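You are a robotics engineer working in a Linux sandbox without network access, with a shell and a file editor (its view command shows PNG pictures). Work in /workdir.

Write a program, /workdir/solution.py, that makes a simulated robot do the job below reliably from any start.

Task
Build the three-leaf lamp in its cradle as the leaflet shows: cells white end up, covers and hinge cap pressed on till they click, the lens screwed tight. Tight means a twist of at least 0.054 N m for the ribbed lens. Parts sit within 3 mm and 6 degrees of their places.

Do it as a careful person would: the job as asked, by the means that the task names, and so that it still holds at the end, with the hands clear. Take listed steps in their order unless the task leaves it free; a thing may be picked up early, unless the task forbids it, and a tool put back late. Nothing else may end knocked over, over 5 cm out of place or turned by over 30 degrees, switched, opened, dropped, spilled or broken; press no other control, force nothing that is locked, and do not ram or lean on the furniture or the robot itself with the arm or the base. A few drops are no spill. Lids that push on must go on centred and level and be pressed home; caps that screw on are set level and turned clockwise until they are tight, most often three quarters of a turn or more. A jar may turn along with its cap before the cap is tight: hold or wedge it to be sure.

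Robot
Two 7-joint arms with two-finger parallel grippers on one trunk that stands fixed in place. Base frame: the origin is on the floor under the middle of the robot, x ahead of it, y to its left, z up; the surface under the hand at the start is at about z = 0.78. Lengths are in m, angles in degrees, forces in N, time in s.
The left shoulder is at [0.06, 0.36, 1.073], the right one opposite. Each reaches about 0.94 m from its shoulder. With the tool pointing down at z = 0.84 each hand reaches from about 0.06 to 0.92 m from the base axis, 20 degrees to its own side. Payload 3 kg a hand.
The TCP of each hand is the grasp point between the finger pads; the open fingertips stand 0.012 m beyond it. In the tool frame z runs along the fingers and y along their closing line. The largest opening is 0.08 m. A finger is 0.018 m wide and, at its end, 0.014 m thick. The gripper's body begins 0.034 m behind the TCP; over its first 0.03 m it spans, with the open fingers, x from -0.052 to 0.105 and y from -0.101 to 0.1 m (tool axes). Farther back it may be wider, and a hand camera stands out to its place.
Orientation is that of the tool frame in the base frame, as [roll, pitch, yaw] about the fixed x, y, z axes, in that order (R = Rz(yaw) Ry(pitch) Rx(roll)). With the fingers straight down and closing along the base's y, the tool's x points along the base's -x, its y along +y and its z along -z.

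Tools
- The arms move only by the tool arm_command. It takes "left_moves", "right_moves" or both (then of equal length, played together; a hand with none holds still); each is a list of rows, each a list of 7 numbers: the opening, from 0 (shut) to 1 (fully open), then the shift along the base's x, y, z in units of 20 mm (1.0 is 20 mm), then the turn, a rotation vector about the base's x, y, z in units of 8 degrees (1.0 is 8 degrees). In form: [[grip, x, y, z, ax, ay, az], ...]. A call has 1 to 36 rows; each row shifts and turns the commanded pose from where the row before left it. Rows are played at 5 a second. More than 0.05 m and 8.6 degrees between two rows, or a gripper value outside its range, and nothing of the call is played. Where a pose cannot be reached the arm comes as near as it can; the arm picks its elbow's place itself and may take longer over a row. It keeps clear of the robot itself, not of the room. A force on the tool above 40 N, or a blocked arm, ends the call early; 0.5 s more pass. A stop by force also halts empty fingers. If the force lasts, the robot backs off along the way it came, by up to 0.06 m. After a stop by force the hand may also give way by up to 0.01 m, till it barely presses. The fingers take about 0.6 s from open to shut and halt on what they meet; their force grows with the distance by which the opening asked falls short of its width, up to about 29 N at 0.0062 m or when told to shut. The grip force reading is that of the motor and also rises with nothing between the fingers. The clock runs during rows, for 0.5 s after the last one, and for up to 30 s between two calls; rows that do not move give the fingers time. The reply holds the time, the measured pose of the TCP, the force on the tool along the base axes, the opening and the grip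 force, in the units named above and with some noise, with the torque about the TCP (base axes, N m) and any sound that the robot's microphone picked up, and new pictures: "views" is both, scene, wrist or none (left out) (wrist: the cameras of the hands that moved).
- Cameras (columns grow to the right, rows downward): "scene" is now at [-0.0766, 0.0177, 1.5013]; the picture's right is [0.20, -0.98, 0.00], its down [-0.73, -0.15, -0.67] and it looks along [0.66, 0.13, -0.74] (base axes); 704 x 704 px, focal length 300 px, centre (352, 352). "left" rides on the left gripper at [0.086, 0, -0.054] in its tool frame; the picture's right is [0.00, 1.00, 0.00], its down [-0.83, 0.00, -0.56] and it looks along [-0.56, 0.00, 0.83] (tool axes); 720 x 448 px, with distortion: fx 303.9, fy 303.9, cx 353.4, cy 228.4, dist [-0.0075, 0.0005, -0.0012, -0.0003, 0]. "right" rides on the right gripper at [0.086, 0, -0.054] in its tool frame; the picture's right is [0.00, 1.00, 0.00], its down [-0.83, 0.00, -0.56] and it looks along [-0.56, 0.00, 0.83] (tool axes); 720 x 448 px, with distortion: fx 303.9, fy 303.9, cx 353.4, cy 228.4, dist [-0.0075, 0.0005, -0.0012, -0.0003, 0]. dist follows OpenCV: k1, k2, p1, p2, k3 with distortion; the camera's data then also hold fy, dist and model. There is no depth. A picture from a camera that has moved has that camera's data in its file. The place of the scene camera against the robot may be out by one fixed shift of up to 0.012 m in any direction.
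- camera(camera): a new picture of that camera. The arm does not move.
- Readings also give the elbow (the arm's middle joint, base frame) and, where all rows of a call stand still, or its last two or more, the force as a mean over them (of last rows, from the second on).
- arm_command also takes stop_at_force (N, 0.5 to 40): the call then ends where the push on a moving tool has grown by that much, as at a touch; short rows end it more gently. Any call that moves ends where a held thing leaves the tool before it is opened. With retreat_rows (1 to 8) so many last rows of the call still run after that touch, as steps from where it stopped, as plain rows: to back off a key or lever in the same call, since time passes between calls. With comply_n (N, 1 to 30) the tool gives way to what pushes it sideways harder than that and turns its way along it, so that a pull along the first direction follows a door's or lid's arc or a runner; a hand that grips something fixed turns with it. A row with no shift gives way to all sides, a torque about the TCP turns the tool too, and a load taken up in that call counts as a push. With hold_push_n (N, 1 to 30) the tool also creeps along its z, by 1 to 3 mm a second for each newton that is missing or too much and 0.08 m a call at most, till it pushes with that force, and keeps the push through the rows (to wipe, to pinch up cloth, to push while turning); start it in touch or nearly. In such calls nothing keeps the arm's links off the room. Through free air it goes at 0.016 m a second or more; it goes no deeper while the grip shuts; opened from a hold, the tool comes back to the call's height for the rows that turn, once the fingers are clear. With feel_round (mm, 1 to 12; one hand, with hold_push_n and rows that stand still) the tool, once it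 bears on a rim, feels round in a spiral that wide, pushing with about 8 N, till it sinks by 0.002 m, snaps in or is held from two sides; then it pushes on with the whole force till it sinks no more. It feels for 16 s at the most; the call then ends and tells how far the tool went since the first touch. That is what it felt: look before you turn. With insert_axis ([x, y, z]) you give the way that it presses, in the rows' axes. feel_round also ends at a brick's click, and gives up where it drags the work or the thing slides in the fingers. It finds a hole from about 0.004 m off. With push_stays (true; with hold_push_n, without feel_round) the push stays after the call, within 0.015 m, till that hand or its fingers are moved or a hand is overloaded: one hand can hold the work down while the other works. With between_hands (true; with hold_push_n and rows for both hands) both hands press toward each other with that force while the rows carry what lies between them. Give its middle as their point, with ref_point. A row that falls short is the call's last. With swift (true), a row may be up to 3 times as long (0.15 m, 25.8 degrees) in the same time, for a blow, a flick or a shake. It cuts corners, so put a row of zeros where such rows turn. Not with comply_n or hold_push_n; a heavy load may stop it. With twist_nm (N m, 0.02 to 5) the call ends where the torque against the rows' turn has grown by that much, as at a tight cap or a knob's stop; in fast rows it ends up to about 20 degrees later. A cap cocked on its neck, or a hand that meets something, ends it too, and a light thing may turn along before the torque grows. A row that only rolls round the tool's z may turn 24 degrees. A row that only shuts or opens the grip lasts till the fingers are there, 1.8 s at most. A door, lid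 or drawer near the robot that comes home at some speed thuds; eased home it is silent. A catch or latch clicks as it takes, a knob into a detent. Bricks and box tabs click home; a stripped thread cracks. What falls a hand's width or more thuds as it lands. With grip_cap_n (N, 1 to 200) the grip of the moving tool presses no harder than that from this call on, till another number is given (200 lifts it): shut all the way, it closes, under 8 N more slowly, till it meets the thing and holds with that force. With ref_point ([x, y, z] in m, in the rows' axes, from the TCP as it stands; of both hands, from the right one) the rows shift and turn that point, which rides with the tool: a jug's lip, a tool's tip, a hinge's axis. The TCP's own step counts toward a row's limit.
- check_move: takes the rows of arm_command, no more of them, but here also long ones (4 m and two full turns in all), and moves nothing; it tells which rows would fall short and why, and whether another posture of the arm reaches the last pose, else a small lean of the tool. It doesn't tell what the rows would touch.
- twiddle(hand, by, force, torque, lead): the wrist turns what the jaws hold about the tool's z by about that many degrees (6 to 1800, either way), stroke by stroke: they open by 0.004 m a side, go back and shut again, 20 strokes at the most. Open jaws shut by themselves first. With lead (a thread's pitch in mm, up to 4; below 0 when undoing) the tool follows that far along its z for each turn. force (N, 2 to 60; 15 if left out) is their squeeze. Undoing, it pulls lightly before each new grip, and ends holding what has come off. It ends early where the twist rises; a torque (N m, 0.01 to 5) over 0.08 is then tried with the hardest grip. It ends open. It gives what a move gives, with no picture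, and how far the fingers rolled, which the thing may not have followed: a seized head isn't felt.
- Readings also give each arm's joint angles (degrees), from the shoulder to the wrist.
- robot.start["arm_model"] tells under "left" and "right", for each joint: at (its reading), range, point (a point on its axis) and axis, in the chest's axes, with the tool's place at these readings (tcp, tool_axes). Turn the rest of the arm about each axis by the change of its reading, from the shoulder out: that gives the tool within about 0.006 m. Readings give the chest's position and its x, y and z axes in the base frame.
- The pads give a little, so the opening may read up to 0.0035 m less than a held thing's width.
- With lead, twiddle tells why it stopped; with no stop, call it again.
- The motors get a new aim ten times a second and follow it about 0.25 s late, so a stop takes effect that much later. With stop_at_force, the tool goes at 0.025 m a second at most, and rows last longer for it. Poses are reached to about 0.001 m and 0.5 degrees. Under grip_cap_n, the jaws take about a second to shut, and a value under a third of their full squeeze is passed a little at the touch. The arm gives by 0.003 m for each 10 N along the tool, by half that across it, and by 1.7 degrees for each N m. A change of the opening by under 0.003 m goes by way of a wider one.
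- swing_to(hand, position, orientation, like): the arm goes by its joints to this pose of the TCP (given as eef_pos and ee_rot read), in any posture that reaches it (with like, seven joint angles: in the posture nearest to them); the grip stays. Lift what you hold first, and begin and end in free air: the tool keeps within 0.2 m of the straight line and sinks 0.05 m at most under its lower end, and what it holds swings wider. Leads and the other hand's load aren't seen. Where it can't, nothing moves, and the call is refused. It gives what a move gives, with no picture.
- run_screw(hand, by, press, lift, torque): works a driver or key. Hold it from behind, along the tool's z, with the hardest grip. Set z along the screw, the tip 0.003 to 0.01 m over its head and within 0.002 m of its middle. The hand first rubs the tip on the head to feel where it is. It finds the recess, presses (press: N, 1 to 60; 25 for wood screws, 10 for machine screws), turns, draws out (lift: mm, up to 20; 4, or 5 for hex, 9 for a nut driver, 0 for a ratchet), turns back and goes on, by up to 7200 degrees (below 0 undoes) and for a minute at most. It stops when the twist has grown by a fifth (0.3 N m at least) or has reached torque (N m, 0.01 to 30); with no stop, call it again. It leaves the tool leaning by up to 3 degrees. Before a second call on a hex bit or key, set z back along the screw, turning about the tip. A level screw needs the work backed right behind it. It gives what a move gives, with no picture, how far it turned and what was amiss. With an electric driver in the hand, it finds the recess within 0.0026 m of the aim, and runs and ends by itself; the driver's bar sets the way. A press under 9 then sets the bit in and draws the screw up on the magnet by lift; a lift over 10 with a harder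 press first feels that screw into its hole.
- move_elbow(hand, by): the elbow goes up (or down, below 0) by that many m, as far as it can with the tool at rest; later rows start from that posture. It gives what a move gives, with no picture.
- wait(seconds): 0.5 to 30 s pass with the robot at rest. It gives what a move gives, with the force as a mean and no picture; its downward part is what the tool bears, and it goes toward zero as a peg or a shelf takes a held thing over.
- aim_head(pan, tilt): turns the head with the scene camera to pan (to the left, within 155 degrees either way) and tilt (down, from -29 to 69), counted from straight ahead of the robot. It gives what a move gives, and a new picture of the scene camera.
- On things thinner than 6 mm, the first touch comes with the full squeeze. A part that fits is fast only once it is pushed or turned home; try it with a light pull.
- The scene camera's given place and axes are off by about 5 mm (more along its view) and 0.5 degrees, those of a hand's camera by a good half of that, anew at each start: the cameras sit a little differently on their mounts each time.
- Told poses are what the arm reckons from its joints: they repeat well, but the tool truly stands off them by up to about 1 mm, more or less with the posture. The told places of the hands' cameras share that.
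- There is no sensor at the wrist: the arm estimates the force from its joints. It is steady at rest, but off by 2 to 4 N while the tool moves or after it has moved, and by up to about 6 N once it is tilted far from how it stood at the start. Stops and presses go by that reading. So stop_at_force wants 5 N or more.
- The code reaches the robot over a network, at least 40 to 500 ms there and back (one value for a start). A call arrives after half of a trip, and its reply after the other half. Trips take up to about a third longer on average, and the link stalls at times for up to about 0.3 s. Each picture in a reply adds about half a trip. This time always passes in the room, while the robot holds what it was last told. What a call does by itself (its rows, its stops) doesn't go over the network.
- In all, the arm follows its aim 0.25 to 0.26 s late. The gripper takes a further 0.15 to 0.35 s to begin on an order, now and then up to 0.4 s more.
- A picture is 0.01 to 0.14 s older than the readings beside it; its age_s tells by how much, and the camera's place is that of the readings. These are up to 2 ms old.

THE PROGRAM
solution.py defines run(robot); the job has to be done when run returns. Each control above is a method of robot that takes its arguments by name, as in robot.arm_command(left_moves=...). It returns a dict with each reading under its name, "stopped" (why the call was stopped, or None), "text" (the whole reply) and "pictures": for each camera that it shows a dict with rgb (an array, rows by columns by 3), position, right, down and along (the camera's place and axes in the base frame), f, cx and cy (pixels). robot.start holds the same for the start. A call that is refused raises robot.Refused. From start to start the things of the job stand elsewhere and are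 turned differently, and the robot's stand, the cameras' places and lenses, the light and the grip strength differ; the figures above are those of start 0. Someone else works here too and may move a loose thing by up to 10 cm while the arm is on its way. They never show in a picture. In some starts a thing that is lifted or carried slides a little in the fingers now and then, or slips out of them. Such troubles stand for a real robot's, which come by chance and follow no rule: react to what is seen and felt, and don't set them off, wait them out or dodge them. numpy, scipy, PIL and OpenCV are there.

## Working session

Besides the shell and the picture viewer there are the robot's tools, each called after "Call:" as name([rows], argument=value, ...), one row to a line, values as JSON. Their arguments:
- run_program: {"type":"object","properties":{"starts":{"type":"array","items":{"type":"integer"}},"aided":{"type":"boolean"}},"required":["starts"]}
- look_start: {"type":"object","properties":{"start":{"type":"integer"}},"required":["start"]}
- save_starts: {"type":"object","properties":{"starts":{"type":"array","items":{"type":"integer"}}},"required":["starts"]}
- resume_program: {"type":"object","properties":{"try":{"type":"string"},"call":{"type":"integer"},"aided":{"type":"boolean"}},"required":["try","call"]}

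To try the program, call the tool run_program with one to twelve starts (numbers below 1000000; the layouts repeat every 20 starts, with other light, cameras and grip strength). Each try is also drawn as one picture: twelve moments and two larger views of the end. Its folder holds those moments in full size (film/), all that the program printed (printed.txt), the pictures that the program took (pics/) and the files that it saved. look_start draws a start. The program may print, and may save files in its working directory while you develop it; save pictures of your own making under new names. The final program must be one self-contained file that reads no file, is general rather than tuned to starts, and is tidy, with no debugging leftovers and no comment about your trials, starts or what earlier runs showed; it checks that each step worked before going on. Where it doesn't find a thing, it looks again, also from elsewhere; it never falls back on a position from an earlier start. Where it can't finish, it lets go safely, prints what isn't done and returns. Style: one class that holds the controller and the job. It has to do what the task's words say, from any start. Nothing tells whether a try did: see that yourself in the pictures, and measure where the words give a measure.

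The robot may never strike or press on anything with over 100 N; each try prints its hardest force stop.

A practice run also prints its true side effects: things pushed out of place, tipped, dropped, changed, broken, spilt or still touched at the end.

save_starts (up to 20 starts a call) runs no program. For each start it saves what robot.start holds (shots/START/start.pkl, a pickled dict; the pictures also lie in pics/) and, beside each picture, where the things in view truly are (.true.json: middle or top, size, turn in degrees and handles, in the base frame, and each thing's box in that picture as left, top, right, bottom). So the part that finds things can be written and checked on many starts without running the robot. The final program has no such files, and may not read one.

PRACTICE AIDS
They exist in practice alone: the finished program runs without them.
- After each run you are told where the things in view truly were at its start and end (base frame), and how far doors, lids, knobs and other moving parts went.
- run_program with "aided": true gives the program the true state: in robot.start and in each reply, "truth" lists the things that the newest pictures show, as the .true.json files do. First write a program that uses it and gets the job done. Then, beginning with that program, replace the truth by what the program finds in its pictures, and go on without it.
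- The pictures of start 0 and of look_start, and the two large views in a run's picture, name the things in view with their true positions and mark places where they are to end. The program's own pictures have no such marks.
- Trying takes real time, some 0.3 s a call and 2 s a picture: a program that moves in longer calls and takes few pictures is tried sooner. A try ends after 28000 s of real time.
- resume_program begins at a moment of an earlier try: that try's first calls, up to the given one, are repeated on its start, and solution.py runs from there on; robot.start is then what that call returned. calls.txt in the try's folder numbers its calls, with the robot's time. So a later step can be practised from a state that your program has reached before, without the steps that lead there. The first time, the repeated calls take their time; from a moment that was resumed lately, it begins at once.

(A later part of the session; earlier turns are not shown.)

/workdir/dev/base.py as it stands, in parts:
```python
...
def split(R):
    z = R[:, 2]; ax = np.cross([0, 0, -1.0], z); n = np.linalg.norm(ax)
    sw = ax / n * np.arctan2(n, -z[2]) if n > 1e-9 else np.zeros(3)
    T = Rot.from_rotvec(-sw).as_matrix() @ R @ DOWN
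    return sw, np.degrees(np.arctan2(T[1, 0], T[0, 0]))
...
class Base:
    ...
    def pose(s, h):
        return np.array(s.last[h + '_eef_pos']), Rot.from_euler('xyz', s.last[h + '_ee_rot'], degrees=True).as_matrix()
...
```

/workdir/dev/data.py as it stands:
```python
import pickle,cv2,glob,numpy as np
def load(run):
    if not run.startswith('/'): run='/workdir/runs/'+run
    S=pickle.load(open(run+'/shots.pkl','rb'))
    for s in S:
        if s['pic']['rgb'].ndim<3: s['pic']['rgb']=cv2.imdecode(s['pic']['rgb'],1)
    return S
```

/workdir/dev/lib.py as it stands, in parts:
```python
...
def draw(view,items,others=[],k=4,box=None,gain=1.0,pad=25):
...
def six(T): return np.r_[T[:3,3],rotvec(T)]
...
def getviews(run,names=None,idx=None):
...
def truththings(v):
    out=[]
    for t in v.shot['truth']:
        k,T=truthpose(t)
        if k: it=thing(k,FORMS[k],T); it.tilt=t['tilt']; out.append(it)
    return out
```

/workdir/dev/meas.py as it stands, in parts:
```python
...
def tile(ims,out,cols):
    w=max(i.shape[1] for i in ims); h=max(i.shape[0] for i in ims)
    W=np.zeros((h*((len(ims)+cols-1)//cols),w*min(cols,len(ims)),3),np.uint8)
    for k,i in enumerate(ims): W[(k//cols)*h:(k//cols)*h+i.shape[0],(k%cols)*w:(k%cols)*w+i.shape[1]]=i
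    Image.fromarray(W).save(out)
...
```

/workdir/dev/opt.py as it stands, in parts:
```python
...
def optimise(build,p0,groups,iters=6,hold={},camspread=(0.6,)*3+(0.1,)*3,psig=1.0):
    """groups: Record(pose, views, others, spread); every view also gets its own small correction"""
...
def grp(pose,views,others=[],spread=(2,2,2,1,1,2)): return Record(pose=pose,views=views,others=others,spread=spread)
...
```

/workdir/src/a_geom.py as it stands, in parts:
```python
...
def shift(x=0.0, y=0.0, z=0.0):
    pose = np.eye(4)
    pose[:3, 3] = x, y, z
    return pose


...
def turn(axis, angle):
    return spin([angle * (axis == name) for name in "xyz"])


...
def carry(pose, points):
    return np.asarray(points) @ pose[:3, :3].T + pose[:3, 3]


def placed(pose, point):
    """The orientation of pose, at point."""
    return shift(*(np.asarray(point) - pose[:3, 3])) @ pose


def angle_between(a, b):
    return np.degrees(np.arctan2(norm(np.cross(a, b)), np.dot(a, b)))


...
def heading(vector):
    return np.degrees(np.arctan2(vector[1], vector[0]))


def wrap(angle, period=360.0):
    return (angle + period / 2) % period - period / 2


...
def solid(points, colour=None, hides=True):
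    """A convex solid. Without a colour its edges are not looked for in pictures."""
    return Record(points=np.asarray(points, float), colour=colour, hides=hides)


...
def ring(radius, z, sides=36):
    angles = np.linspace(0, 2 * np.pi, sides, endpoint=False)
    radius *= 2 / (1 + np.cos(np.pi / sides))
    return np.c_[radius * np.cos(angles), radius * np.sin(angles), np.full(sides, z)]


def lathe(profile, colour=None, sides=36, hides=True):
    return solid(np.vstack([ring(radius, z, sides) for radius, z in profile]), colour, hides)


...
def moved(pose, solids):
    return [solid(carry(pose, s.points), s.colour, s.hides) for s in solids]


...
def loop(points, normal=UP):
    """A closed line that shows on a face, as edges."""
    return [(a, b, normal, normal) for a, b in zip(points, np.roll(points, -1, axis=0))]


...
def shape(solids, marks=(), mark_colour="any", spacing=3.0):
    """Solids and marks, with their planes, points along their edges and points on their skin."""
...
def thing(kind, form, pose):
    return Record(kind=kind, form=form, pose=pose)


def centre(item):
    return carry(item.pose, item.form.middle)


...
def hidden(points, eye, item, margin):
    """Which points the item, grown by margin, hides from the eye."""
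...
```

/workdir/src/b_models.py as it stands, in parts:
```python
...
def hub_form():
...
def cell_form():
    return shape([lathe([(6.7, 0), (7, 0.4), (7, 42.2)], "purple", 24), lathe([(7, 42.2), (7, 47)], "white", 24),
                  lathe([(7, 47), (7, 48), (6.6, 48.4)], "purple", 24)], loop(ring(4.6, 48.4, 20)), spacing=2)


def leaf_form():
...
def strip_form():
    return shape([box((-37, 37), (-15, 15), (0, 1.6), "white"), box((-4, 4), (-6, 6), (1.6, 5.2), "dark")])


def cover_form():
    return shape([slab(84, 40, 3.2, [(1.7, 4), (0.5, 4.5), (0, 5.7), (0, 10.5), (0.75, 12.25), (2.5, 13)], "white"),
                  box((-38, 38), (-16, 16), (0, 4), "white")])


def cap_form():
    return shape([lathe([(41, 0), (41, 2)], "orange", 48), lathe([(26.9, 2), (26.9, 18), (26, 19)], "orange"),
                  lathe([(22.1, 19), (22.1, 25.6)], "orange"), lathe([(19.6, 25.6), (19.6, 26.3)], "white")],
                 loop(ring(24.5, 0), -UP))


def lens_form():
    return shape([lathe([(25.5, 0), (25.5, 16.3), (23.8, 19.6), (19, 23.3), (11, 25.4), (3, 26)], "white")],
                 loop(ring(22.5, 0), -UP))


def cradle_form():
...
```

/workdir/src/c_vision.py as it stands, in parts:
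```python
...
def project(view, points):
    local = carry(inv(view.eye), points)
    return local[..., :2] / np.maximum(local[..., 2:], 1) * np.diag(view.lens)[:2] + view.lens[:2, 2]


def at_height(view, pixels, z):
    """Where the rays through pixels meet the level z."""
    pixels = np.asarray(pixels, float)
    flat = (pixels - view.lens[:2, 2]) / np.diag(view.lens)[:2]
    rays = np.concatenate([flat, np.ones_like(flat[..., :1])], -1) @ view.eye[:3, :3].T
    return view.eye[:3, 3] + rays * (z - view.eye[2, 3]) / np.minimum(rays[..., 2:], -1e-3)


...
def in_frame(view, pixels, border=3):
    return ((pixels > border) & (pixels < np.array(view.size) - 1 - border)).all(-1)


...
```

View /workdir/v/a.png

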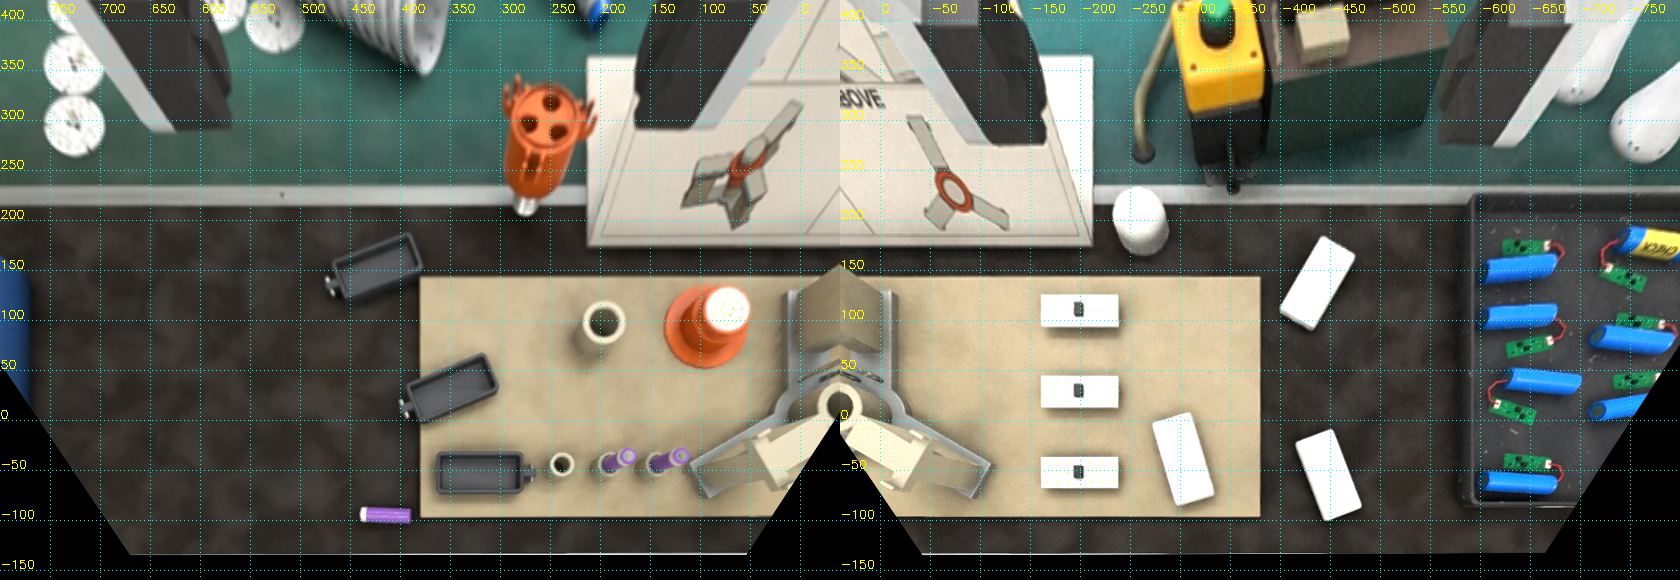

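```bash
cd /workdir/dev; cat > t12.py <<'E'
from opt import *
def run(name,build,p0,V,others=None,hold={},psig=3,box=None):
    G=[]
    for v in V:
        G.append(grp(v.cradle.pose,[v],truththings(v)+[v.cradle],(.3,.3,.3,.05,.05,.05)))
    F=optimise(build,p0,G,8,hold=hold,camspread=(.3,)*3+(.03,)*3,psig=psig)
    return [draw(g.views[0],g.items,g.others,k=600,pad=10,gain=1.1) for g in G]
V=getviews('012_start28')[0:]+getviews('012_start24')
V=[v for v in V if v.shot['name']!='fingers']
out=[]
out+=run('board',lambda p:shape([box((p.x0,p.x1),(-p.y,p.y),(-8,0),'tan')],spacing=None),dict(x0=-97,x1=143,y=380),V)[:1]
out+=run('rail',lambda p:shape([box((p.x0,p.x1),(-900,-220),(-8,p.z),'white'),box((p.x0,p.x1),(220,900),(-8,p.z),'white')],spacing=None),dict(x0=220,x1=238,z=-4),V)[:1]
L=[v for v in V if v.hand=='left' and v.shot['name'] in('survey','cell','leaf','cap')]
out+=run('hubring',lambda p:shape(moved(shift(p.x,p.y),[lathe([(p.r,0),(p.r,p.h)],'tan')]),loop(ring(p.ri,p.h)+(p.x,p.y,0)),spacing=None),dict(x=83,y=208,r=19,ri=13.5,h=24),L[:6])[:2]
out+=run('cellring',lambda p:shape([s for y in(155,200,245) for s in moved(shift(p.x,y+p.y),[lathe([(p.r,0),(p.r,p.h)],'tan')])],loop(ring(p.ri,p.h)+(p.x,245+p.y,0)),spacing=None),dict(x=-47,y=0,r=11.5,ri=7.7,h=14),L[:6])[2:3]
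W=getviews('009_start12')+getviews('010_start12')+getviews('008_start12')
print([(v.i,v.shot['name']) for v in W])
tile(out,'/workdir/v/a.png',3)
ims=[]
for v in W:
    uv=project(v,carry(v.cradle.pose,[[25,-205,5]]))[0]
    if in_frame(v,uv,40) and v.hand=='right': ims.append(np.clip(v.rgb,0,255).astype(np.uint8))
tile(ims[:4],'/workdir/v/b.png',2)
E
python t12.py
```

```text
med|r| 0.13 support 0.95 x0=-96.40(0.07) x1=144.28(0.09) y=380.31(0.09)
med|r| 0.12 support 0.68 x0=224.30(0.12) x1=244.26(0.14) z=-7.88(0.04)
med|r| 0.18 support 0.73 x=81.89(0.26) y=208.28(0.23) r=19.76(0.09) ri=13.50(0.10) h=24.21(0.19)
med|r| 0.69 support 0.51 x=-47.87(0.24) y=-0.22(0.23) r=11.41(0.07) ri=8.03(0.16) h=16.02(0.28)Traceback (most recent call last):
  File "/workdir/dev/t12.py", line 15, in <module>
    out+=run('cellring',lambda p:shape([s for y in(155,200,245) for s in moved(shift(p.x,y+p.y),[lathe([(p.r,0),(p.r,p.h)],'tan')])],loop(ring(p.ri,p.h)+(p.x,245+p.y,0)),spacing=None),dict(x=-47,y=0,r=11.5,ri=7.7,h=14),L[:6])[2:3]
         ~~~^^^^^^^^^^^^^^^^^^^^^^^^^^^^^^^^^^^^^^^^^^^^^^^^^^^^^^^^^^^^^^^^^^^^^^^^^^^^^^^^^^^^^^^^^^^^^^^^^^^^^^^^^^^^^^^^^^^^^^^^^^^^^^^^^^^^^^^^^^^^^^^^^^^^^^^^^^^^^^^^^^^^^^^^^^^^^^^^^^^^^^^^^^^^^^^^^^^^^^^^^^^^^^^^^^^^^
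  File "/workdir/dev/t12.py", line 7, in run
    return [draw(g.views[0],g.items,g.others,k=600,pad=10,gain=1.1) for g in G]
            ~~~~^^^^^^^^^^^^^^^^^^^^^^^^^^^^^^^^^^^^^^^^^^^^^^^^^^^
  File "/workdir/dev/lib.py", line 15, in draw
    lo=np.maximum(e.pixels.min(0)-pad,0).astype(int); hi=np.minimum(e.pixels.max(0)+pad,view.size).astype(int); box=(*lo,*hi)
                  ~~~~~~~~~~~~^^^
    return umr_minimum(a, axis, None, out, keepdims, initial, where)
ValueError: zero-size array to reduction operation minimum which has no identity
```

```bash
cd /workdir/dev; cat > t13.py <<'E'
from opt import *
W=getviews('009_start12')+getviews('010_start12')+getviews('008_start12')
ims=[]
for v in W:
    uv=project(v,carry(v.cradle.pose,[[25,-205,5]]))[0]
    if in_frame(v,uv,40) and v.hand=='right': ims.append(np.clip(v.rgb,0,255).astype(np.uint8)); print(v.i,v.shot['name'],uv)
s=load('012_start23')[0]['pic']['rgb']
ims=ims[:2]+[cv2.resize(s[150:374,200:560],None,fx=2,fy=2,interpolation=cv2.INTER_CUBIC)]
v=getviews('012_start23',idx=[13])[0]; ims.append(np.clip(v.rgb,0,255).astype(np.uint8))
tile(ims,'/workdir/v/b.png',2)
for r in ['012_start%d'%n for n in (20,23,24,28,37,39)]:
    sh=load(r); seen=set()
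    for s in sh:
        for t in s['truth'] or []:
            if t['name'].split()[-1] not in FORMS and t['name'] not in seen:
                seen.add(t['name']); print(r,t['name'],(np.array(t['centre'])-sh[0]['S'])*1000,t['size'],t.get('yaw'))
E
python t13.py
```

```text
3 x [128.82  40.67]
0 held strip [247.41 164.7 ]
1 over strip [90.29 44.51]
2 done strip [129.3   41.33]
3 held cover [465.06 166.2 ]Traceback (most recent call last):
  File "/workdir/dev/t13.py", line 16, in <module>
    seen.add(t['name']); print(r,t['name'],(np.array(t['centre'])-sh[0]['S'])*1000,t['size'],t.get('yaw'))
                                                                                   ~^^^^^^^^
KeyError: 'size'
```

```bash
cd /workdir/dev; sed -i "s/t\['size'\],t.get('yaw'))/t.get('size'),t.get('yaw'))/" t13.py; python t13.py | tail -22
```

```text
012_start20 battery lead [  25. -606.  790.] None None
012_start23 battery [ -62. -631.  793.] [0.018, 0.018, 0.065] -4.0
012_start23 lamp leaflet [275.   0. 913.] [0.42, 0.193, 0.265] -90.0
012_start23 empty housing [386. 398. 812.] [0.067, 0.067, 0.072] -35.0
012_start23 battery lead [  25. -606.  790.] None None
012_start23 green press button [ 296. -341.  857.] None None
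012_start24 battery [ -62. -630.  793.] [0.018, 0.018, 0.065] -4.0
012_start24 empty housing [385. 398. 812.] [0.067, 0.067, 0.072] -35.0
012_start24 battery lead [  25. -606.  790.] None None
012_start24 green press button [ 296. -341.  857.] None None
012_start28 battery [ -62. -630.  793.] [0.018, 0.018, 0.065] -4.0
012_start28 empty housing [385. 398. 812.] [0.067, 0.067, 0.072] -35.0
012_start28 battery lead [  25. -606.  790.] None None
012_start28 green press button [ 296. -341.  857.] None None
012_start37 battery [ -62. -630.  793.] [0.018, 0.018, 0.065] -4.0
012_start37 empty housing [385. 398. 812.] [0.067, 0.067, 0.072] -35.0
012_start37 lamp leaflet [275.   0. 913.] [0.42, 0.193, 0.265] -90.0
012_start37 battery lead [  25. -606.  790.] None None
012_start39 battery [ -62. -631.  793.] [0.018, 0.018, 0.065] -4.0
012_start39 empty housing [386. 398. 812.] [0.067, 0.067, 0.072] -35.0
012_start39 battery lead [  25. -606.  790.] None None
012_start39 green press button [ 296. -341.  857.] None None
```

View /workdir/v/b.png

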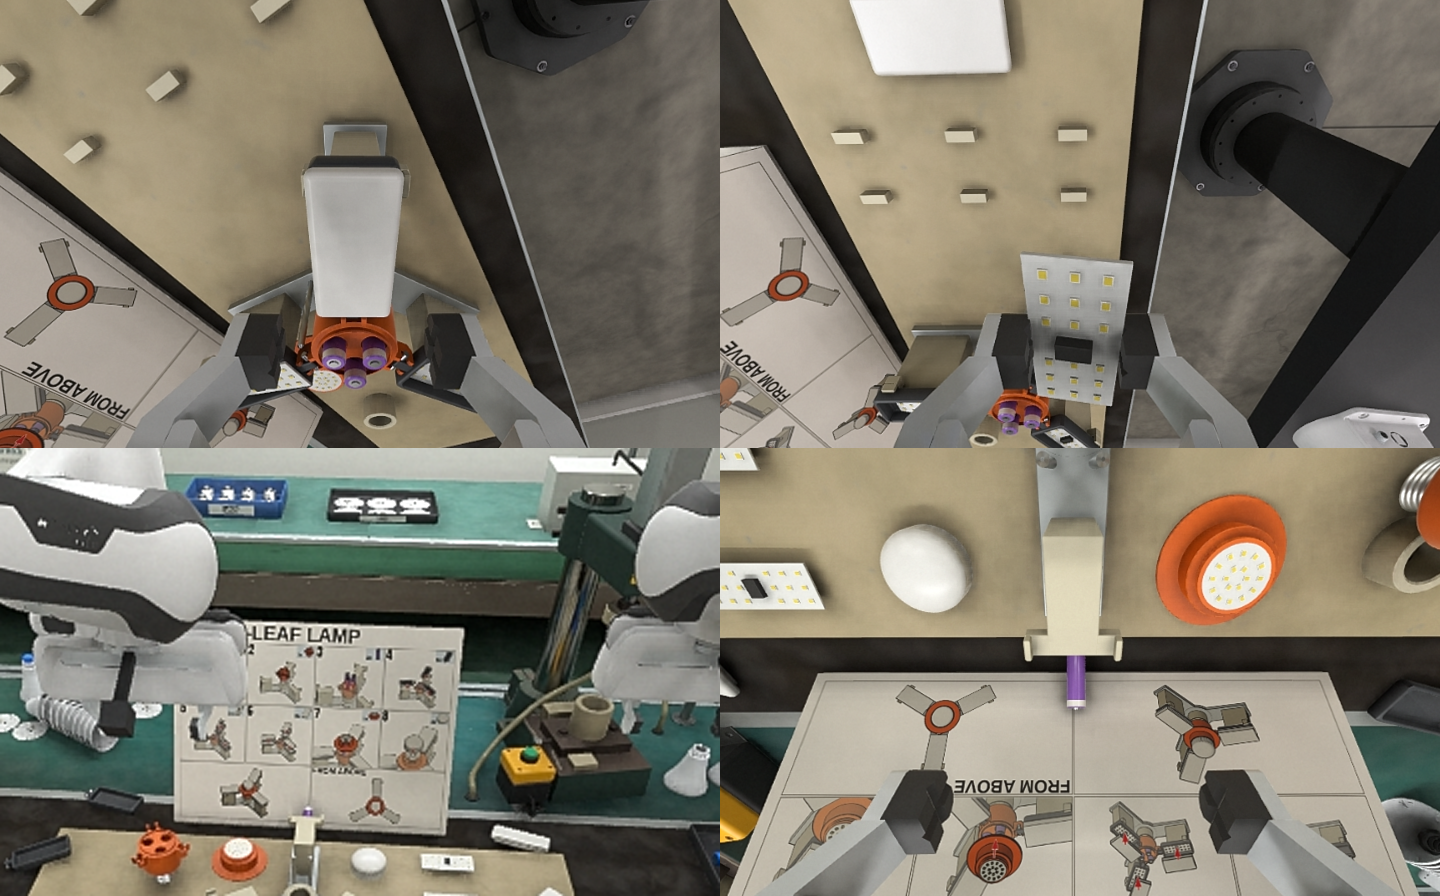

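```bash
cd /workdir/dev; cat > t14.py <<'E'
from opt import *
def run(name,build,p0,V,hold={},psig=3):
    G=[grp(v.cradle.pose,[v],truththings(v)+[v.cradle],(.3,.3,.3,.05,.05,.05)) for v in V]
    F=optimise(build,p0,G,9,hold=hold,camspread=(.3,)*3+(.03,)*3,psig=psig)
    return G
V=[v for v in getviews('012_start23')+getviews('012_start37') if v.shot['name']!='fingers']
def leaflet(p):
    return shape([solid([(x,y,z) for y in(-p.y,p.y) for x,z in((p.x0,-8),(p.x0,p.z0),(p.x1,p.z1),(p.x1+3,p.z1-2),(p.x0+6,-8))],'white')],spacing=None)
G=run('l',leaflet,dict(y=210,x0=178.5,z0=-4,x1=368,z1=257),V)
out=[draw(g.views[0],g.items,g.others,k=1,box=(0,0,720,448)) for g in (G[1],G[3])]
W=getviews('008_start12',idx=[0,1,2,3])+getviews('009_start12',idx=[3])
G=run('r',lambda p:shape([box((x+p.x-p.a,x+p.x+p.a),(p.y+s*p.d-p.b,p.y+s*p.d+p.b),(0,p.h),'tan') for x in(-53,25,103) for s in(-1,1)],spacing=None),dict(x=-1,y=-205,a=9,b=4,d=24,h=9),W)
out+=[draw(g.views[0],g.items,g.others,k=1,box=(0,0,720,448)) for g in (G[0],G[3])]
tile(out,'/workdir/v/a.png',2)
import json
for n in (7,11):
    T=json.load(open(glob.glob(f'/workdir/shots/{n}/pics/*scene.true.json')[0])); T=T if isinstance(T,list) else T.get('things',T)
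    print([(t['name'],t['centre']) for t in T if t['name'].split()[-1] in('strip','cap','leaflet')])
E
python t14.py
```

```text
med|r| 0.23 support 0.79 y=209.87(0.09) x0=181.08(0.10) z0=-3.94(0.38) x1=353.58(1.68) z1=266.24(2.54)
med|r| 0.64 support 0.40 x=-0.91(0.23) y=-204.62(0.20) a=9.85(0.06) b=4.95(0.05) d=23.96(0.05) h=9.84(0.21)
[('light strip', [0.497, -0.255, 0.8]), ('light strip', [0.575, -0.255, 0.8]), ('light strip', [0.653, -0.255, 0.8]), ('orange hinge cap', [0.643, 0.046, 0.801]), ('lamp leaflet', [0.807, 0.023, 0.913])]
[('light strip', [0.447, -0.155, 0.8]), ('light strip', [0.525, -0.155, 0.8]), ('light strip', [0.603, -0.155, 0.8]), ('orange hinge cap', [0.593, 0.146, 0.801]), ('lamp leaflet', [0.757, 0.062, 0.913])]
```

View /workdir/v/a.png

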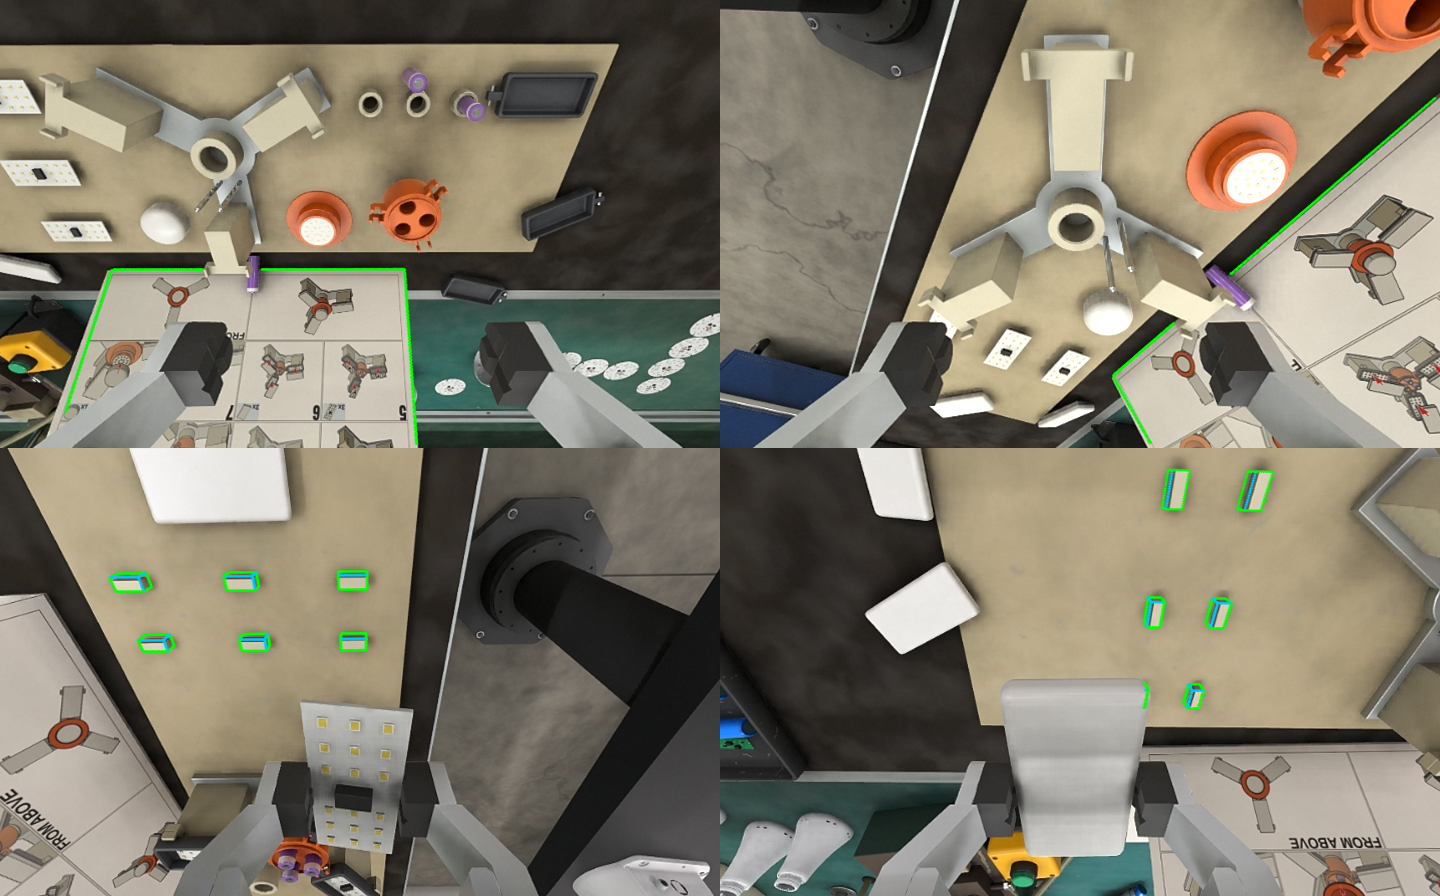

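```bash
cd /workdir/dev; cat > t15.py <<'E'
from lib import *
import json
for n in range(20):
    A={}
    for f in glob.glob(f'/workdir/shots/{n}/pics/*.true.json'):
        T=json.load(open(f)); T=T if isinstance(T,list) else T.get('things',T)
        for t in T: A[(t['name'],tuple(t['centre']))]=t
    T=list(A.values())
    st=[t['centre'] for t in T if 'strip' in t['name']]; cap=[t['centre'] for t in T if 'cap' in t['name']]
    S=np.array(cap[0][:2])*1000-(93,96) if cap else np.array([np.nan,st[0][1]*1000+205])
    dl=lambda p:norm(np.array(p[:2])-(60,360)); dr=lambda p:norm(np.array(p[:2])-(60,-360))
    P=[t for t in T if t['name'].split()[-1] in FORMS]
    far=max(P,key=lambda t:min(dl(np.array(t['centre'])*1000),dr(np.array(t['centre'])*1000)))
    c=np.array(far['centre'])*1000
    print(n,S,'far leaf L %d R %d'%(dl(S+(85,0)),dr(S+(85,0))),len(P),far['name'],c,'%d'%min(dl(c),dr(c)), 'cellz',[t['centre'][2] for t in P if 'cell' in t['name']],'hubz',[t['centre'][2] for t in P if 'hub' in t['name']])
s=pickle.load(open('/workdir/shots/0/start.pkl','rb'))
print(s.keys()); print(s['arm_model']['left']); print({k:v for k,v in s['pictures']['left'].items() if k!='rgb'})
E
python t15.py
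```

```text
0 [500. 150.] far leaf L 565 R 731 15 opal cover [ 690. -121.  786.] 673 cellz [0.813, 0.813, 0.813] hubz [0.817]
1 [650.   0.] far leaf L 765 R 765 15 ribbed lens [743. -92. 801.] 733 cellz [0.813, 0.813, 0.813] hubz [0.825]
2 [550. -50.] far leaf L 706 R 653 16 orange hinge cap [643.  46. 801.] 662 cellz [0.805, 0.813, 0.813] hubz [0.825]
3 [550.  50.] far leaf L 653 R 706 15 purple cell [721.  52. 801.] 729 cellz [0.813, 0.813, 0.801] hubz [0.825]
4 [600. -50.] far leaf L 747 R 697 16 grey leaf [773. 304. 792.] 715 cellz [0.813, 0.813, 0.813] hubz [0.825]
5 [550.  50.] far leaf L 653 R 706 16 ribbed lens [ 748. -226.  793.] 700 cellz [0.813, 0.813, 0.813] hubz [0.825]
6 [450. 150.] far leaf L 519 R 696 15 grey leaf [667. 457. 787.] 614 cellz [0.813, 0.813, 0.813] hubz [0.825]
7 [550. -50.] far leaf L 706 R 653 15 orange hinge cap [643.  46. 801.] 662 cellz [0.813, 0.813, 0.813] hubz [0.825]
8 [550.  50.] far leaf L 653 R 706 16 ribbed lens [ 748. -211.  793.] 703 cellz [0.787, 0.813, 0.813] hubz [0.817]
9 [650.   0.] far leaf L 765 R 765 16 grey leaf [800. 314. 794.] 741 cellz [0.813, 0.813, 0.813] hubz [0.825]
10 [550. -50.] far leaf L 706 R 653 16 orange hinge cap [643.  46. 801.] 662 cellz [0.813, 0.813, 0.813] hubz [0.825]
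11 [500.  50.] far leaf L 609 R 666 15 grey leaf [697. 472. 787.] 646 cellz [0.805, 0.813, 0.813] hubz [0.825]
12 [600.   0.] far leaf L 721 R 721 16 grey leaf [814. 386. 787.] 754 cellz [0.813, 0.813, 0.813] hubz [0.825]
13 [500.   0.] far leaf L 636 R 636 15 orange hub [693. 359. 817.] 633 cellz [0.813, 0.813, 0.813] hubz [0.817]
14 [600.  50.] far leaf L 697 R 747 16 ribbed lens [ 790. -261.  793.] 736 cellz [0.813, 0.813, 0.813] hubz [0.825]
15 [650.  50.] far leaf L 742 R 789 16 grey leaf [859. 422. 787.] 801 cellz [0.805, 0.813, 0.813] hubz [0.825]
16 [500.   0.] far leaf L 636 R 636 15 ribbed lens [593. -92. 801.] 596 cellz [0.787, 0.813, 0.813] hubz [0.825]
17 [650. -50.] far leaf L 789 R 742 15 purple cell [820. -29. 801.] 828 cellz [0.813, 0.813, 0.801] hubz [0.825]
18 [550. 150.] far leaf L 612 R 768 16 ribbed lens [ 739. -212.  793.] 694 cellz [0.813, 0.813, 0.813] hubz [0.825]
19 [600. -50.] far leaf L 747 R 697 16 orange hub [822. 226. 805.] 773 cellz [0.813, 0.813, 0.813] hubz [0.805]
dict_keys(['stopped', 'text', 'time_s', 'left_eef_pos', 'left_ee_rot', 'left_ft_force', 'left_ft_torque', 'left_width', 'left_finger_force', 'left_joint angles', 'left_elbow', 'right_eef_pos', 'right_ee_rot', 'right_ft_force', 'right_ft_torque', 'right_width', 'right_finger_force', 'right_joint angles', 'right_elbow', 'chest position', 'chest axes', 'head pan, tilt', 'pictures', 'arm_model'])
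{'at': [0.46, -6.04, 3.34, 120.86, 0.38, 65.17, 3.64], 'range': [[-164.0, 164.0], [-99.0, 99.0], [-164.0, 164.0], [6.0, 174.0], [-164.0, 164.0], [-33.0, 179.0], [-209.0, 119.0]], 'point': [[0.06, 0.36, 0.0], [0.06, 0.36, 0.0], [0.0267, 0.3603, 0.3142], [0.1086, 0.3548, 0.3229], [0.4909, 0.33, 0.2365], [0.4909, 0.33, 0.2365], [0.5788, 0.3245, 0.1295]], 'axis': [[0.0, 0.0, -1.0], [0.0081, 1.0, 0.0], [0.1053, -0.0008, -0.9944], [0.066, 0.9978, 0.0061], [-0.9057, 0.0573, 0.4199], [0.0632, 0.998, 0.0001], [0.0, -0.0001, 1.0]], 'slides': [False, False, False, False, False, False, False], 'tcp': [0.5788, 0.3245, 0.0295], 'tool_axes': [[-1.0, -0.0003, 0.0], [-0.0003, 1.0, 0.0001], [0.0, 0.0001, -1.0]]}
{'position': array([0.49, 0.32, 1.16]), 'right': array([0., 1., 0.]), 'down': array([ 0.83, -0.  ,  0.56]), 'along': array([ 0.56,  0.  , -0.83]), 'f': 303.9, 'cx': 353.4, 'cy': 228.4, 'fy': 303.9, 'dist': array([-0.01,  0.  , -0.  , -0.  ,  0.  ]), 'model': 'radial', 'age_s': 0.044}
```

```bash
cd /workdir; python - <<'E'
s=open('src/b_models.py').read()
a=s.index('FORMS = ')
s=s[:a]+'''def holders_form():
    rings = [s for x, y, radius, top in ((82, 208, 19.8, 24), (-48, 155, 11.4, 16), (-48, 200, 11.4, 16), (-48, 245, 11.4, 16))
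             for s in moved(shift(x, y), [lathe([(radius, 0), (radius, top)], "tan", 20)])]
    risers = [box((x - 10, x + 10), (y - 5, y + 5), (0, 9.5), "tan") for x in (-54, 24, 102) for y in (-229, -181)]
    return shape(rings + risers, spacing=None)


def leaflet_form():
    face = [(x, y, z) for y in (-210, 210) for x, z in ((0, 0), (0, 4), (167, 265), (171, 263), (6, 0))]
    return shape([solid(face, "white"), box((3, 190), (-210, 210), (0, 2), "white")], spacing=None)


def surroundings_form():
    """The press, its button and the trays of other work, all to be kept clear of."""
    return shape([box((255, 560), (-570, -380), (-8, 500)), box((228, 340), (-385, -245), (-8, 80)),
                  box((-100, 240), (-900, -575), (-8, 30)), box((-100, 240), (765, 1000), (-8, 90)),
                  box((285, 700), (290, 1000), (-8, 70))], spacing=None)


FORMS = {
    "hub": hub_form(), "cell": cell_form(), "leaf": leaf_form(), "strip": strip_form(), "cover": cover_form(),
    "cap": cap_form(), "lens": lens_form(), "cradle": cradle_form(), "holders": holders_form(),
    "leaflet": leaflet_form(), "surroundings": surroundings_form(),
    "board": shape([box((-96, 144), (-380, 380), (-8, 0), "tan")], spacing=None),
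    "bench": shape([box((-135, 700), (-1000, 1000), (-80, -8))], spacing=None),
    "rail": shape([box((223, 245), (-1000, 1000), (-9, -8), "white")], spacing=None)}
'''
open('src/b_models.py','w').write(s)
E
cat > src/d_detect.py <<'E'


# ---------------------------------------------------------------- finding parts

def lying(tilts, step, period=360, rolls=(0,)):
    return [turn("z", yaw) @ turn("y", tilt) @ turn("z", roll)
            for tilt in tilts for roll in rolls for yaw in range(0, period, step)]


KEY_COLOUR = {"hub": "orange", "cap": "orange", "cell": "purple", "leaf": "dark",
              "strip": "white", "cover": "white", "lens": "white"}
COUNT = {"hub": 1, "cell": 3, "leaf": 3, "strip": 3, "cover": 3, "cap": 1, "lens": 1}
RESTS = {
    "hub": lying((0, 180), 15, 120) + lying((62, 90), 20, rolls=(60,)),
    "cell": lying((0, 180), 360) + lying((50, 90), 15),
    "leaf": lying((0, 180), 12) + [pose @ turn("x", 90 * side) for pose in lying((0,), 15) for side in (-1, 1)],
    "strip": lying((0, 180), 12, 180),
    "cover": lying((0, 180), 12, 180) + [pose @ turn("x", 90) for pose in lying((0,), 15)],
    "cap": lying((0, 180), 360) + lying((129,), 30),
    "lens": lying((0, 180), 360) + lying((90,), 30)}


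def outlines(item, view):
    """Each solid of the item as its colour and its outline in the picture, the farthest first."""
    to_eye, found = inv(view.eye) @ item.pose, []
    for s in item.form.solids:
        local = carry(to_eye, s.points)
        front, back = local[local[:, 2] > 10][:, None], local[local[:, 2] <= 10]
        if len(front):
            cuts = front + (back - front) * (front[..., 2:] - 10) / (front[..., 2:] - back[:, 2:])
            local = np.vstack([front[:, 0], cuts.reshape(-1, 3)])
            pixels = local[:, :2] / local[:, 2:] * np.diag(view.lens)[:2] + view.lens[:2, 2]
            found.append((norm(local.mean(0)), s.colour, cv2.convexHull(pixels.round().astype(np.int32))[:, 0]))
    return [(colour, polygon) for _, colour, polygon in sorted(found, key=lambda entry: -entry[0])]


def evidence(view, colour, known):
    """For each pixel, from -1 to 1, whether it shows something new of that colour."""
    covered = np.zeros((2, *view.size[::-1]), np.uint8)
    for item in known + view.fingers:
        for own, polygon in outlines(item, view):
            cv2.fillConvexPoly(covered[int(own in (colour, None))], polygon, 1)
    signs = 2 * view.colours[COLOURS.index(colour)] - 1
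    signs[(covered[0] > 0) & (signs < 0)] = 0
    signs[cv2.dilate(covered[1], np.ones((3, 3))) > 0] = 0
    return signs


def likeness(item, view, signs, slack):
    """How well the item's outline matches the evidence when shifted by up to slack pixels, and that shift."""
    polygons = [entry for entry in outlines(item, view) if entry[0]]
    corners = np.vstack([polygon for _, polygon in polygons] or [(0, 0)])
    low, size = corners.min(0) - 5, np.ptp(corners, axis=0) + 11
    if size.max() > 900:
        return -1.0, np.zeros(2)
    inside = np.zeros(size[::-1], np.uint8)
    for colour, polygon in polygons:
        cv2.fillConvexPoly(inside, polygon - low, int(colour == KEY_COLOUR[item.kind]))
    around = cv2.dilate(inside, np.ones((11, 11))) - inside
    template = np.float32(0.6 * inside / max(inside.sum(), 1) - 0.4 * around / max(around.sum(), 1))
    window = cv2.warpAffine(signs, np.float32(np.c_[np.eye(2), slack - low]), tuple((size + 2 * slack).tolist()))
    _, best, _, place = cv2.minMaxLoc(cv2.matchTemplate(window, template, cv2.TM_CCORR))
    return best, np.array(place) - slack


def guesses(kind, view, signs, seed, level):
    """The ways in which a part may lie on that level near the seed pixel, each with its likeness."""
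    form = FORMS[kind]
    for rest in RESTS[kind]:
        middle = carry(rest, form.middle)
        height = level + middle[2] - carry(rest, form.corners)[:, 2].min()
        point = at_height(view, seed, height)
        slack = int(0.7 * form.radius * view.lens[0, 0] / norm(point - view.eye[:3, 3]))
        score, offset = likeness(thing(kind, form, placed(rest, point - middle + rest[:3, 3])), view, signs, slack)
        yield score, thing(kind, form, placed(rest, at_height(view, seed + offset, height) - middle))


def judged(item, view, signs, known):
    """The item fitted to the view, with a merit from 0 to 1 for its edges and its colour."""
    result = fit([item], [view], known, (4, 4, 5, 8, 8, 8))
    item = result.items[0]
    item.merit = np.sqrt(result.support * max(likeness(item, view, signs, 0)[0], 0))
    return item


def find_parts(view, colour, kinds, known, levels):
    """The parts of these kinds, all of one colour, that the view shows beside the known things.

    levels gives for a point the heights on which a part may lie there.
    """
    found = []
    signs = evidence(view, colour, known)
    seeds = cv2.GaussianBlur(signs, (0, 0), 2.5 if colour == "purple" else 4)
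    for _ in range(30):
        _, strength, _, seed = cv2.minMaxLoc(seeds * np.minimum(cv2.distanceTransform(np.uint8(seeds > 0.4), cv2.DIST_L2, 3), 40))
        if strength < 1.5:
            break
        cv2.circle(seeds, seed, max(12, int(1.5 * strength)), 0, -1)
        options = [option for level in levels(view, seed) for kind in kinds for option in guesses(kind, view, signs, seed, level)]
        options.sort(key=lambda option: -option[0])
        rivals = []
        for score, item in options:
            if score > max(0.3, options[0][0] - 0.2) and sum(rival.kind == item.kind for rival in rivals) < 5:
                rivals.append(judged(item, view, signs, known + found))
        best = max(rivals, key=lambda item: item.merit, default=None)
        if best and best.merit > 0.45:
            found.append(best)
            signs = evidence(view, colour, known + found)
            seeds[signs == 0] = 0
    return found
E
cd dev; cat > t16.py <<'E'
from lib import *
import time
def station(v):
    C=v.cradle.pose
    return [thing(k,FORMS[k],C) for k in('cradle','holders','rail','surroundings')]
tot=0
for run in sys.argv[1:]:
    V=getviews('012_start'+run); V=[v for v in V if v.shot['name'] not in('fingers','cradle')]
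    C=V[0].cradle.pose
    t0=time.time()
    f=fit([thing('leaflet',FORMS['leaflet'],C@shift(172,20,-8))],[v for v in V if v.shot['name']=='survey'],[V[0].cradle],(12,40,.3,.05,.05,2))
    print(run,'leaflet',six(inv(C)@f.items[0].pose),'%.2f'%f.support)
    def levels(view,seed):
        p=carry(inv(C),at_height(view,seed,C[2,3]+10))
        if not(-200<p[0]<300 and -580<p[1]<700): return []
        return [C[2,3]-(0 if -110<p[0]<160 and abs(p[1])<395 else 8)]
    for v in V:
        known=station(v)+f.items; found=[]; t0=time.time()
        for c in('orange','purple','dark','white'):
            found+=find_parts(v,c,[k for k in KEY_COLOUR if KEY_COLOUR[k]==c],known+found,levels)
        T=truththings(v); s=''
        for it in found:
            tt=min(T,key=lambda t:norm(centre(t)-centre(it))); d=norm(centre(tt)-centre(it)); tilt=angle_between(it.pose[:3,2],UP)
            yaw=wrap(heading(it.pose[:3,0])-heading(tt.pose[:3,0]),{'hub':120,'leaf':360,'strip':180,'cover':180}.get(it.kind,1e-3))
            bad=tt.kind!=it.kind or d>8 or abs(tilt-tt.tilt)>9 or abs(yaw)>8
            if d<15: tt.hit=1
            if bad or it.merit<.65: s+=f" {'!!' if bad else ''}{it.kind}({tt.kind[:2]} m{it.merit:.2f} d{d:.0f} t{tilt:.0f}/{tt.tilt:.0f} y{yaw:.0f}"+(' @%d,%d'%tuple(project(v,centre(it))) if bad else '')+')'
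        for t in T:
            uv=project(v,centre(t))
            if not hasattr(t,'hit') and in_frame(v,uv,25) and not any(hidden(centre(t)[None],v.eye[:3,3],o,2)[0] for o in v.fingers+[v.cradle]): s+=f' MISS {t.kind}@%d,%d'%tuple(uv)
        print(v.i,v.shot['name'][:4],len(found),'%.1fs'%(time.time()-t0),s)
E
python t16.py 23 28
```

```text
23 leaflet [179.93   1.33  -7.51  -0.    -0.01   0.08] 0.71
1 surv 7 1.9s  !!hub(hu m0.63 d13 t1/0 y-0 @205,207) cap(ca m0.63 d1 t1/0 y0) !!cell(ce m0.73 d19 t90/47 y-0 @91,270) cell(ce m0.58 d1 t1/0 y-0) !!leaf(le m0.81 d11 t9/9 y3 @380,211) !!leaf(le m0.75 d2 t158/0 y1 @326,292) MISS cell@230,107 MISS cell@91,273
2 surv 12 2.8s  !!hub(hu m0.74 d13 t1/0 y0 @409,206) cap(ca m0.62 d2 t2/0 y0) !!cell(ce m0.61 d15 t90/47 y0 @252,271) !!cell(ce m0.49 d1 t178/0 y-0 @468,106) !!leaf(le m0.74 d10 t175/9 y3 @562,212) !!leaf(le m0.77 d4 t169/0 y-6 @477,290) !!strip(st m0.60 d12 t2/0 y2 @-6,97) !!strip(st m0.94 d12 t180/0 y-0 @78,230) !!strip(co m0.78 d15 t169/18 y5 @27,270) !!strip(st m0.90 d11 t178/0 y0 @42,172) MISS cell@413,79
10 hub 9 2.4s  !!hub(hu m0.74 d13 t0/0 y-0 @367,235) !!cell(ce m0.71 d16 t94/47 y0 @177,307) !!cell(ce m0.52 d2 t177/0 y0 @444,95) !!cell(ce m0.59 d1 t178/0 y0 @361,53) !!leaf(le m0.78 d12 t169/9 y4 @575,241) !!leaf(le m0.70 d7 t172/0 y-4 @468,330) MISS cell@178,312
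11 cell 8 5.8s  !!hub(hu m0.69 d13 t0/0 y-0 @304,325) cap(ca m0.65 d4 t1/0 y0) !!cell(ce m0.49 d4 t37/0 y0 @358,224) cell(ce m0.48 d2 t1/0 y-0) !!leaf(le m0.68 d17 t167/9 y0 @496,317) !!leaf(le m0.80 d3 t171/0 y-4 @409,382)
12 leaf 7 6.0s  cap(ca m0.64 d1 t1/0 y-0) cell(ce m0.64 d3 t1/0 y0) !!cell(ce m0.52 d4 t47/0 y-0 @260,248) !!cell(ce m0.58 d25 t92/47 y-0 @87,382) !!leaf(le m0.73 d6 t176/0 y1 @358,228) !!leaf(le m0.78 d7 t167/9 y1 @431,338) !!leaf(le m0.79 d5 t171/0 y-7 @361,400)
13 cell 5 3.8s  !!cell(ce m0.67 d13 t91/47 y0 @355,222) !!leaf(le m0.67 d8 t174/0 y-0 @710,261)
14 leaf 2 1.7s  leaf(le m0.62 d2 t9/9 y-0)
15 cap 5 3.3s  !!hub(hu m0.82 d13 t0/0 y-0 @518,197) cell(ce m0.59 d7 t48/47 y0) !!leaf(le m0.74 d6 t174/0 y-3 @571,320)
16 surv 8 1.7s  !!cell(ce m0.75 d20 t90/47 y-0 @618,268) !!strip(st m0.94 d9 t177/0 y1 @492,171) !!strip(st m0.95 d10 t178/0 y1 @476,229) !!strip(st m0.93 d5 t178/0 y0 @514,95) MISS cell@616,271
17 surv 12 2.5s  !!hub(hu m0.72 d15 t1/0 y-0 @665,206) !!cell(ce m0.53 d12 t54/0 y0 @709,76) !!cell(ce m0.52 d18 t90/47 y-0 @456,269) !!leaf(le m0.83 d6 t176/0 y-0 @660,288) !!strip(st m0.96 d6 t178/0 y-1 @294,170) !!strip(st m0.95 d8 t178/0 y-1 @301,228) !!strip(st m0.92 d4 t177/0 y0 @286,95) MISS hub@658,200
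25 stri 9 5.4s  !!cover(co m0.83 d6 t9/0 y-0 @185,291) lens(le m0.62 d3 t1/0 y-0) !!strip(st m0.96 d4 t179/0 y-0 @353,224) !!strip(st m0.87 d4 t179/0 y1 @353,294) !!cover(co m0.45 d56 t101/0 y-12 @121,105) !!cover(st m0.47 d145 t103/0 y1 @541,105) !!strip(st m0.82 d14 t179/0 y1 @352,345) MISS cover@257,372
26 cove 8 5.7s  !!cell(ce m0.66 d10 t48/47 y-0 @654,406) !!lens(co m0.45 d189 t90/0 y0 @72,93) !!cover(co m0.57 d146 t64/0 y-13 @147,158) !!strip(st m0.92 d10 t179/0 y1 @550,266) !!strip(st m0.58 d19 t1/0 y-0 @524,328) MISS cover@392,394
27 cove 4 2.8s  !!lens(co m0.60 d26 t100/0 y-0 @292,17) !!strip(st m0.59 d11 t177/0 y0 @588,-5) !!strip(st m0.92 d6 t179/0 y0 @535,147)
28 lens 6 3.7s  !!strip(st m0.94 d7 t179/0 y-1 @213,233) !!lens(st m0.51 d15 t90/0 y0 @128,-10)
28 leaflet [180.99   0.86  -7.76   0.    -0.01   0.03] 0.72
1 surv 7 2.1s  !!cap(hu m0.57 d35 t129/0 y0 @289,310) !!cell(ce m0.86 d8 t86/90 y0 @414,53) cell(ce m0.50 d1 t1/0 y0) !!leaf(le m0.80 d5 t174/0 y-0 @350,175) !!leaf(le m0.82 d4 t165/0 y-1 @404,259) MISS hub@295,303 MISS cell@187,111
2 surv 10 2.6s  !!cap(hu m0.48 d22 t138/0 y0 @446,303) cap(ca m0.63 d1 t2/0 y0) !!cell(ce m0.84 d14 t91/90 y0 @652,52) !!leaf(le m0.79 d6 t161/0 y-1 @546,177) !!leaf(le m0.74 d5 t158/0 y-0 @565,257) !!strip(st m0.92 d11 t179/0 y0 @50,174) !!strip(st m0.94 d13 t179/0 y-0 @84,231) !!strip(le m0.53 d22 t168/0 y-78 @72,280) MISS hub@451,303 MISS cell@419,111 MISS cell@372,111 MISS lens@80,283
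10 hub 3 1.8s  !!hub(hu m0.69 d11 t0/0 y0 @360,242)
11 cell 10 4.8s  !!cell(ce m0.62 d36 t89/0 y0 @36,294) !!cell(ce m0.61 d28 t91/0 y0 @95,292) !!leaf(le m0.71 d6 t178/0 y1 @240,274) !!leaf(le m0.64 d9 t161/0 y-178 @290,340) !!leaf(le m0.57 d106 t104/0 y-1 @168,162) !!leaf(ce m0.51 d83 t104/90 y92 @279,162) !!cover(ce m0.48 d109 t88/90 y-89 @496,161) MISS cell@90,294 MISS cell@35,294
12 leaf 11 7.2s  !!cap(hu m0.46 d82 t164/0 y-0 @323,427) !!cell(ce m0.50 d11 t52/0 y-0 @140,256) !!cell(ce m0.53 d9 t48/0 y-0 @202,255) !!leaf(le m0.75 d6 t162/0 y-2 @400,306) !!leaf(le m0.63 d6 t159/0 y-3 @452,372) !!cover(ce m0.49 d96 t105/0 y0 @176,115) !!cover(le m0.47 d95 t82/0 y-0 @313,109) !!cover(ce m0.48 d53 t105/90 y-88 @550,115) MISS hub@324,420
13 leaf 3 1.2s  !!cap(hu m0.50 d54 t126/0 y0 @159,323) !!leaf(le m0.86 d1 t177/0 y-1 @357,232) MISS hub@171,313
14 cap 4 3.8s  cell(ce m0.47 d1 t2/0 y0) !!leaf(le m0.53 d7 t164/0 y-2 @719,278) !!strip(st m0.60 d14 t171/0 y8 @3,237)
15 surv 7 1.7s  !!strip(st m0.96 d11 t178/0 y1 @473,230) lens(le m0.65 d4 t2/0 y-0) !!strip(st m0.93 d9 t178/0 y1 @488,173) !!strip(st m0.91 d7 t178/0 y0 @509,100)
16 surv 10 3.2s  !!cell(ce m0.48 d21 t87/0 y0 @702,109) !!cell(ce m0.50 d7 t47/0 y-0 @663,112) !!cover(co m0.87 d17 t92/0 y-2 @44,95) !!strip(st m0.95 d6 t178/0 y-1 @294,173) !!strip(st m0.97 d8 t177/0 y-1 @301,230) MISS hub@643,303 MISS cover@49,96
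24 stri 8 5.6s  !!cover(co m0.81 d6 t9/0 y2 @53,219) !!strip(st m0.92 d4 t178/0 y0 @351,225) !!strip(co m0.62 d8 t176/0 y-1 @149,352) !!strip(st m0.88 d5 t178/0 y-1 @351,294) !!strip(st m0.86 d12 t178/0 y-3 @350,345) lens(le m0.62 d5 t0/0 y0)
25 cove 7 5.0s  !!cover(co m0.93 d4 t9/0 y1 @168,209) !!strip(co m0.73 d9 t175/0 y-2 @239,356) !!strip(st m0.74 d15 t180/0 y-0 @444,342) !!strip(st m0.90 d9 t3/0 y3 @462,292) lens(le m0.56 d4 t1/0 y-0)
26 cove 3 2.2s  lens(le m0.60 d2 t1/0 y0) !!strip(st m0.76 d22 t8/0 y-2 @684,200) MISS strip@684,199
27 lens 3 1.3s  !!strip(st m0.92 d4 t179/0 y0 @443,103)
```

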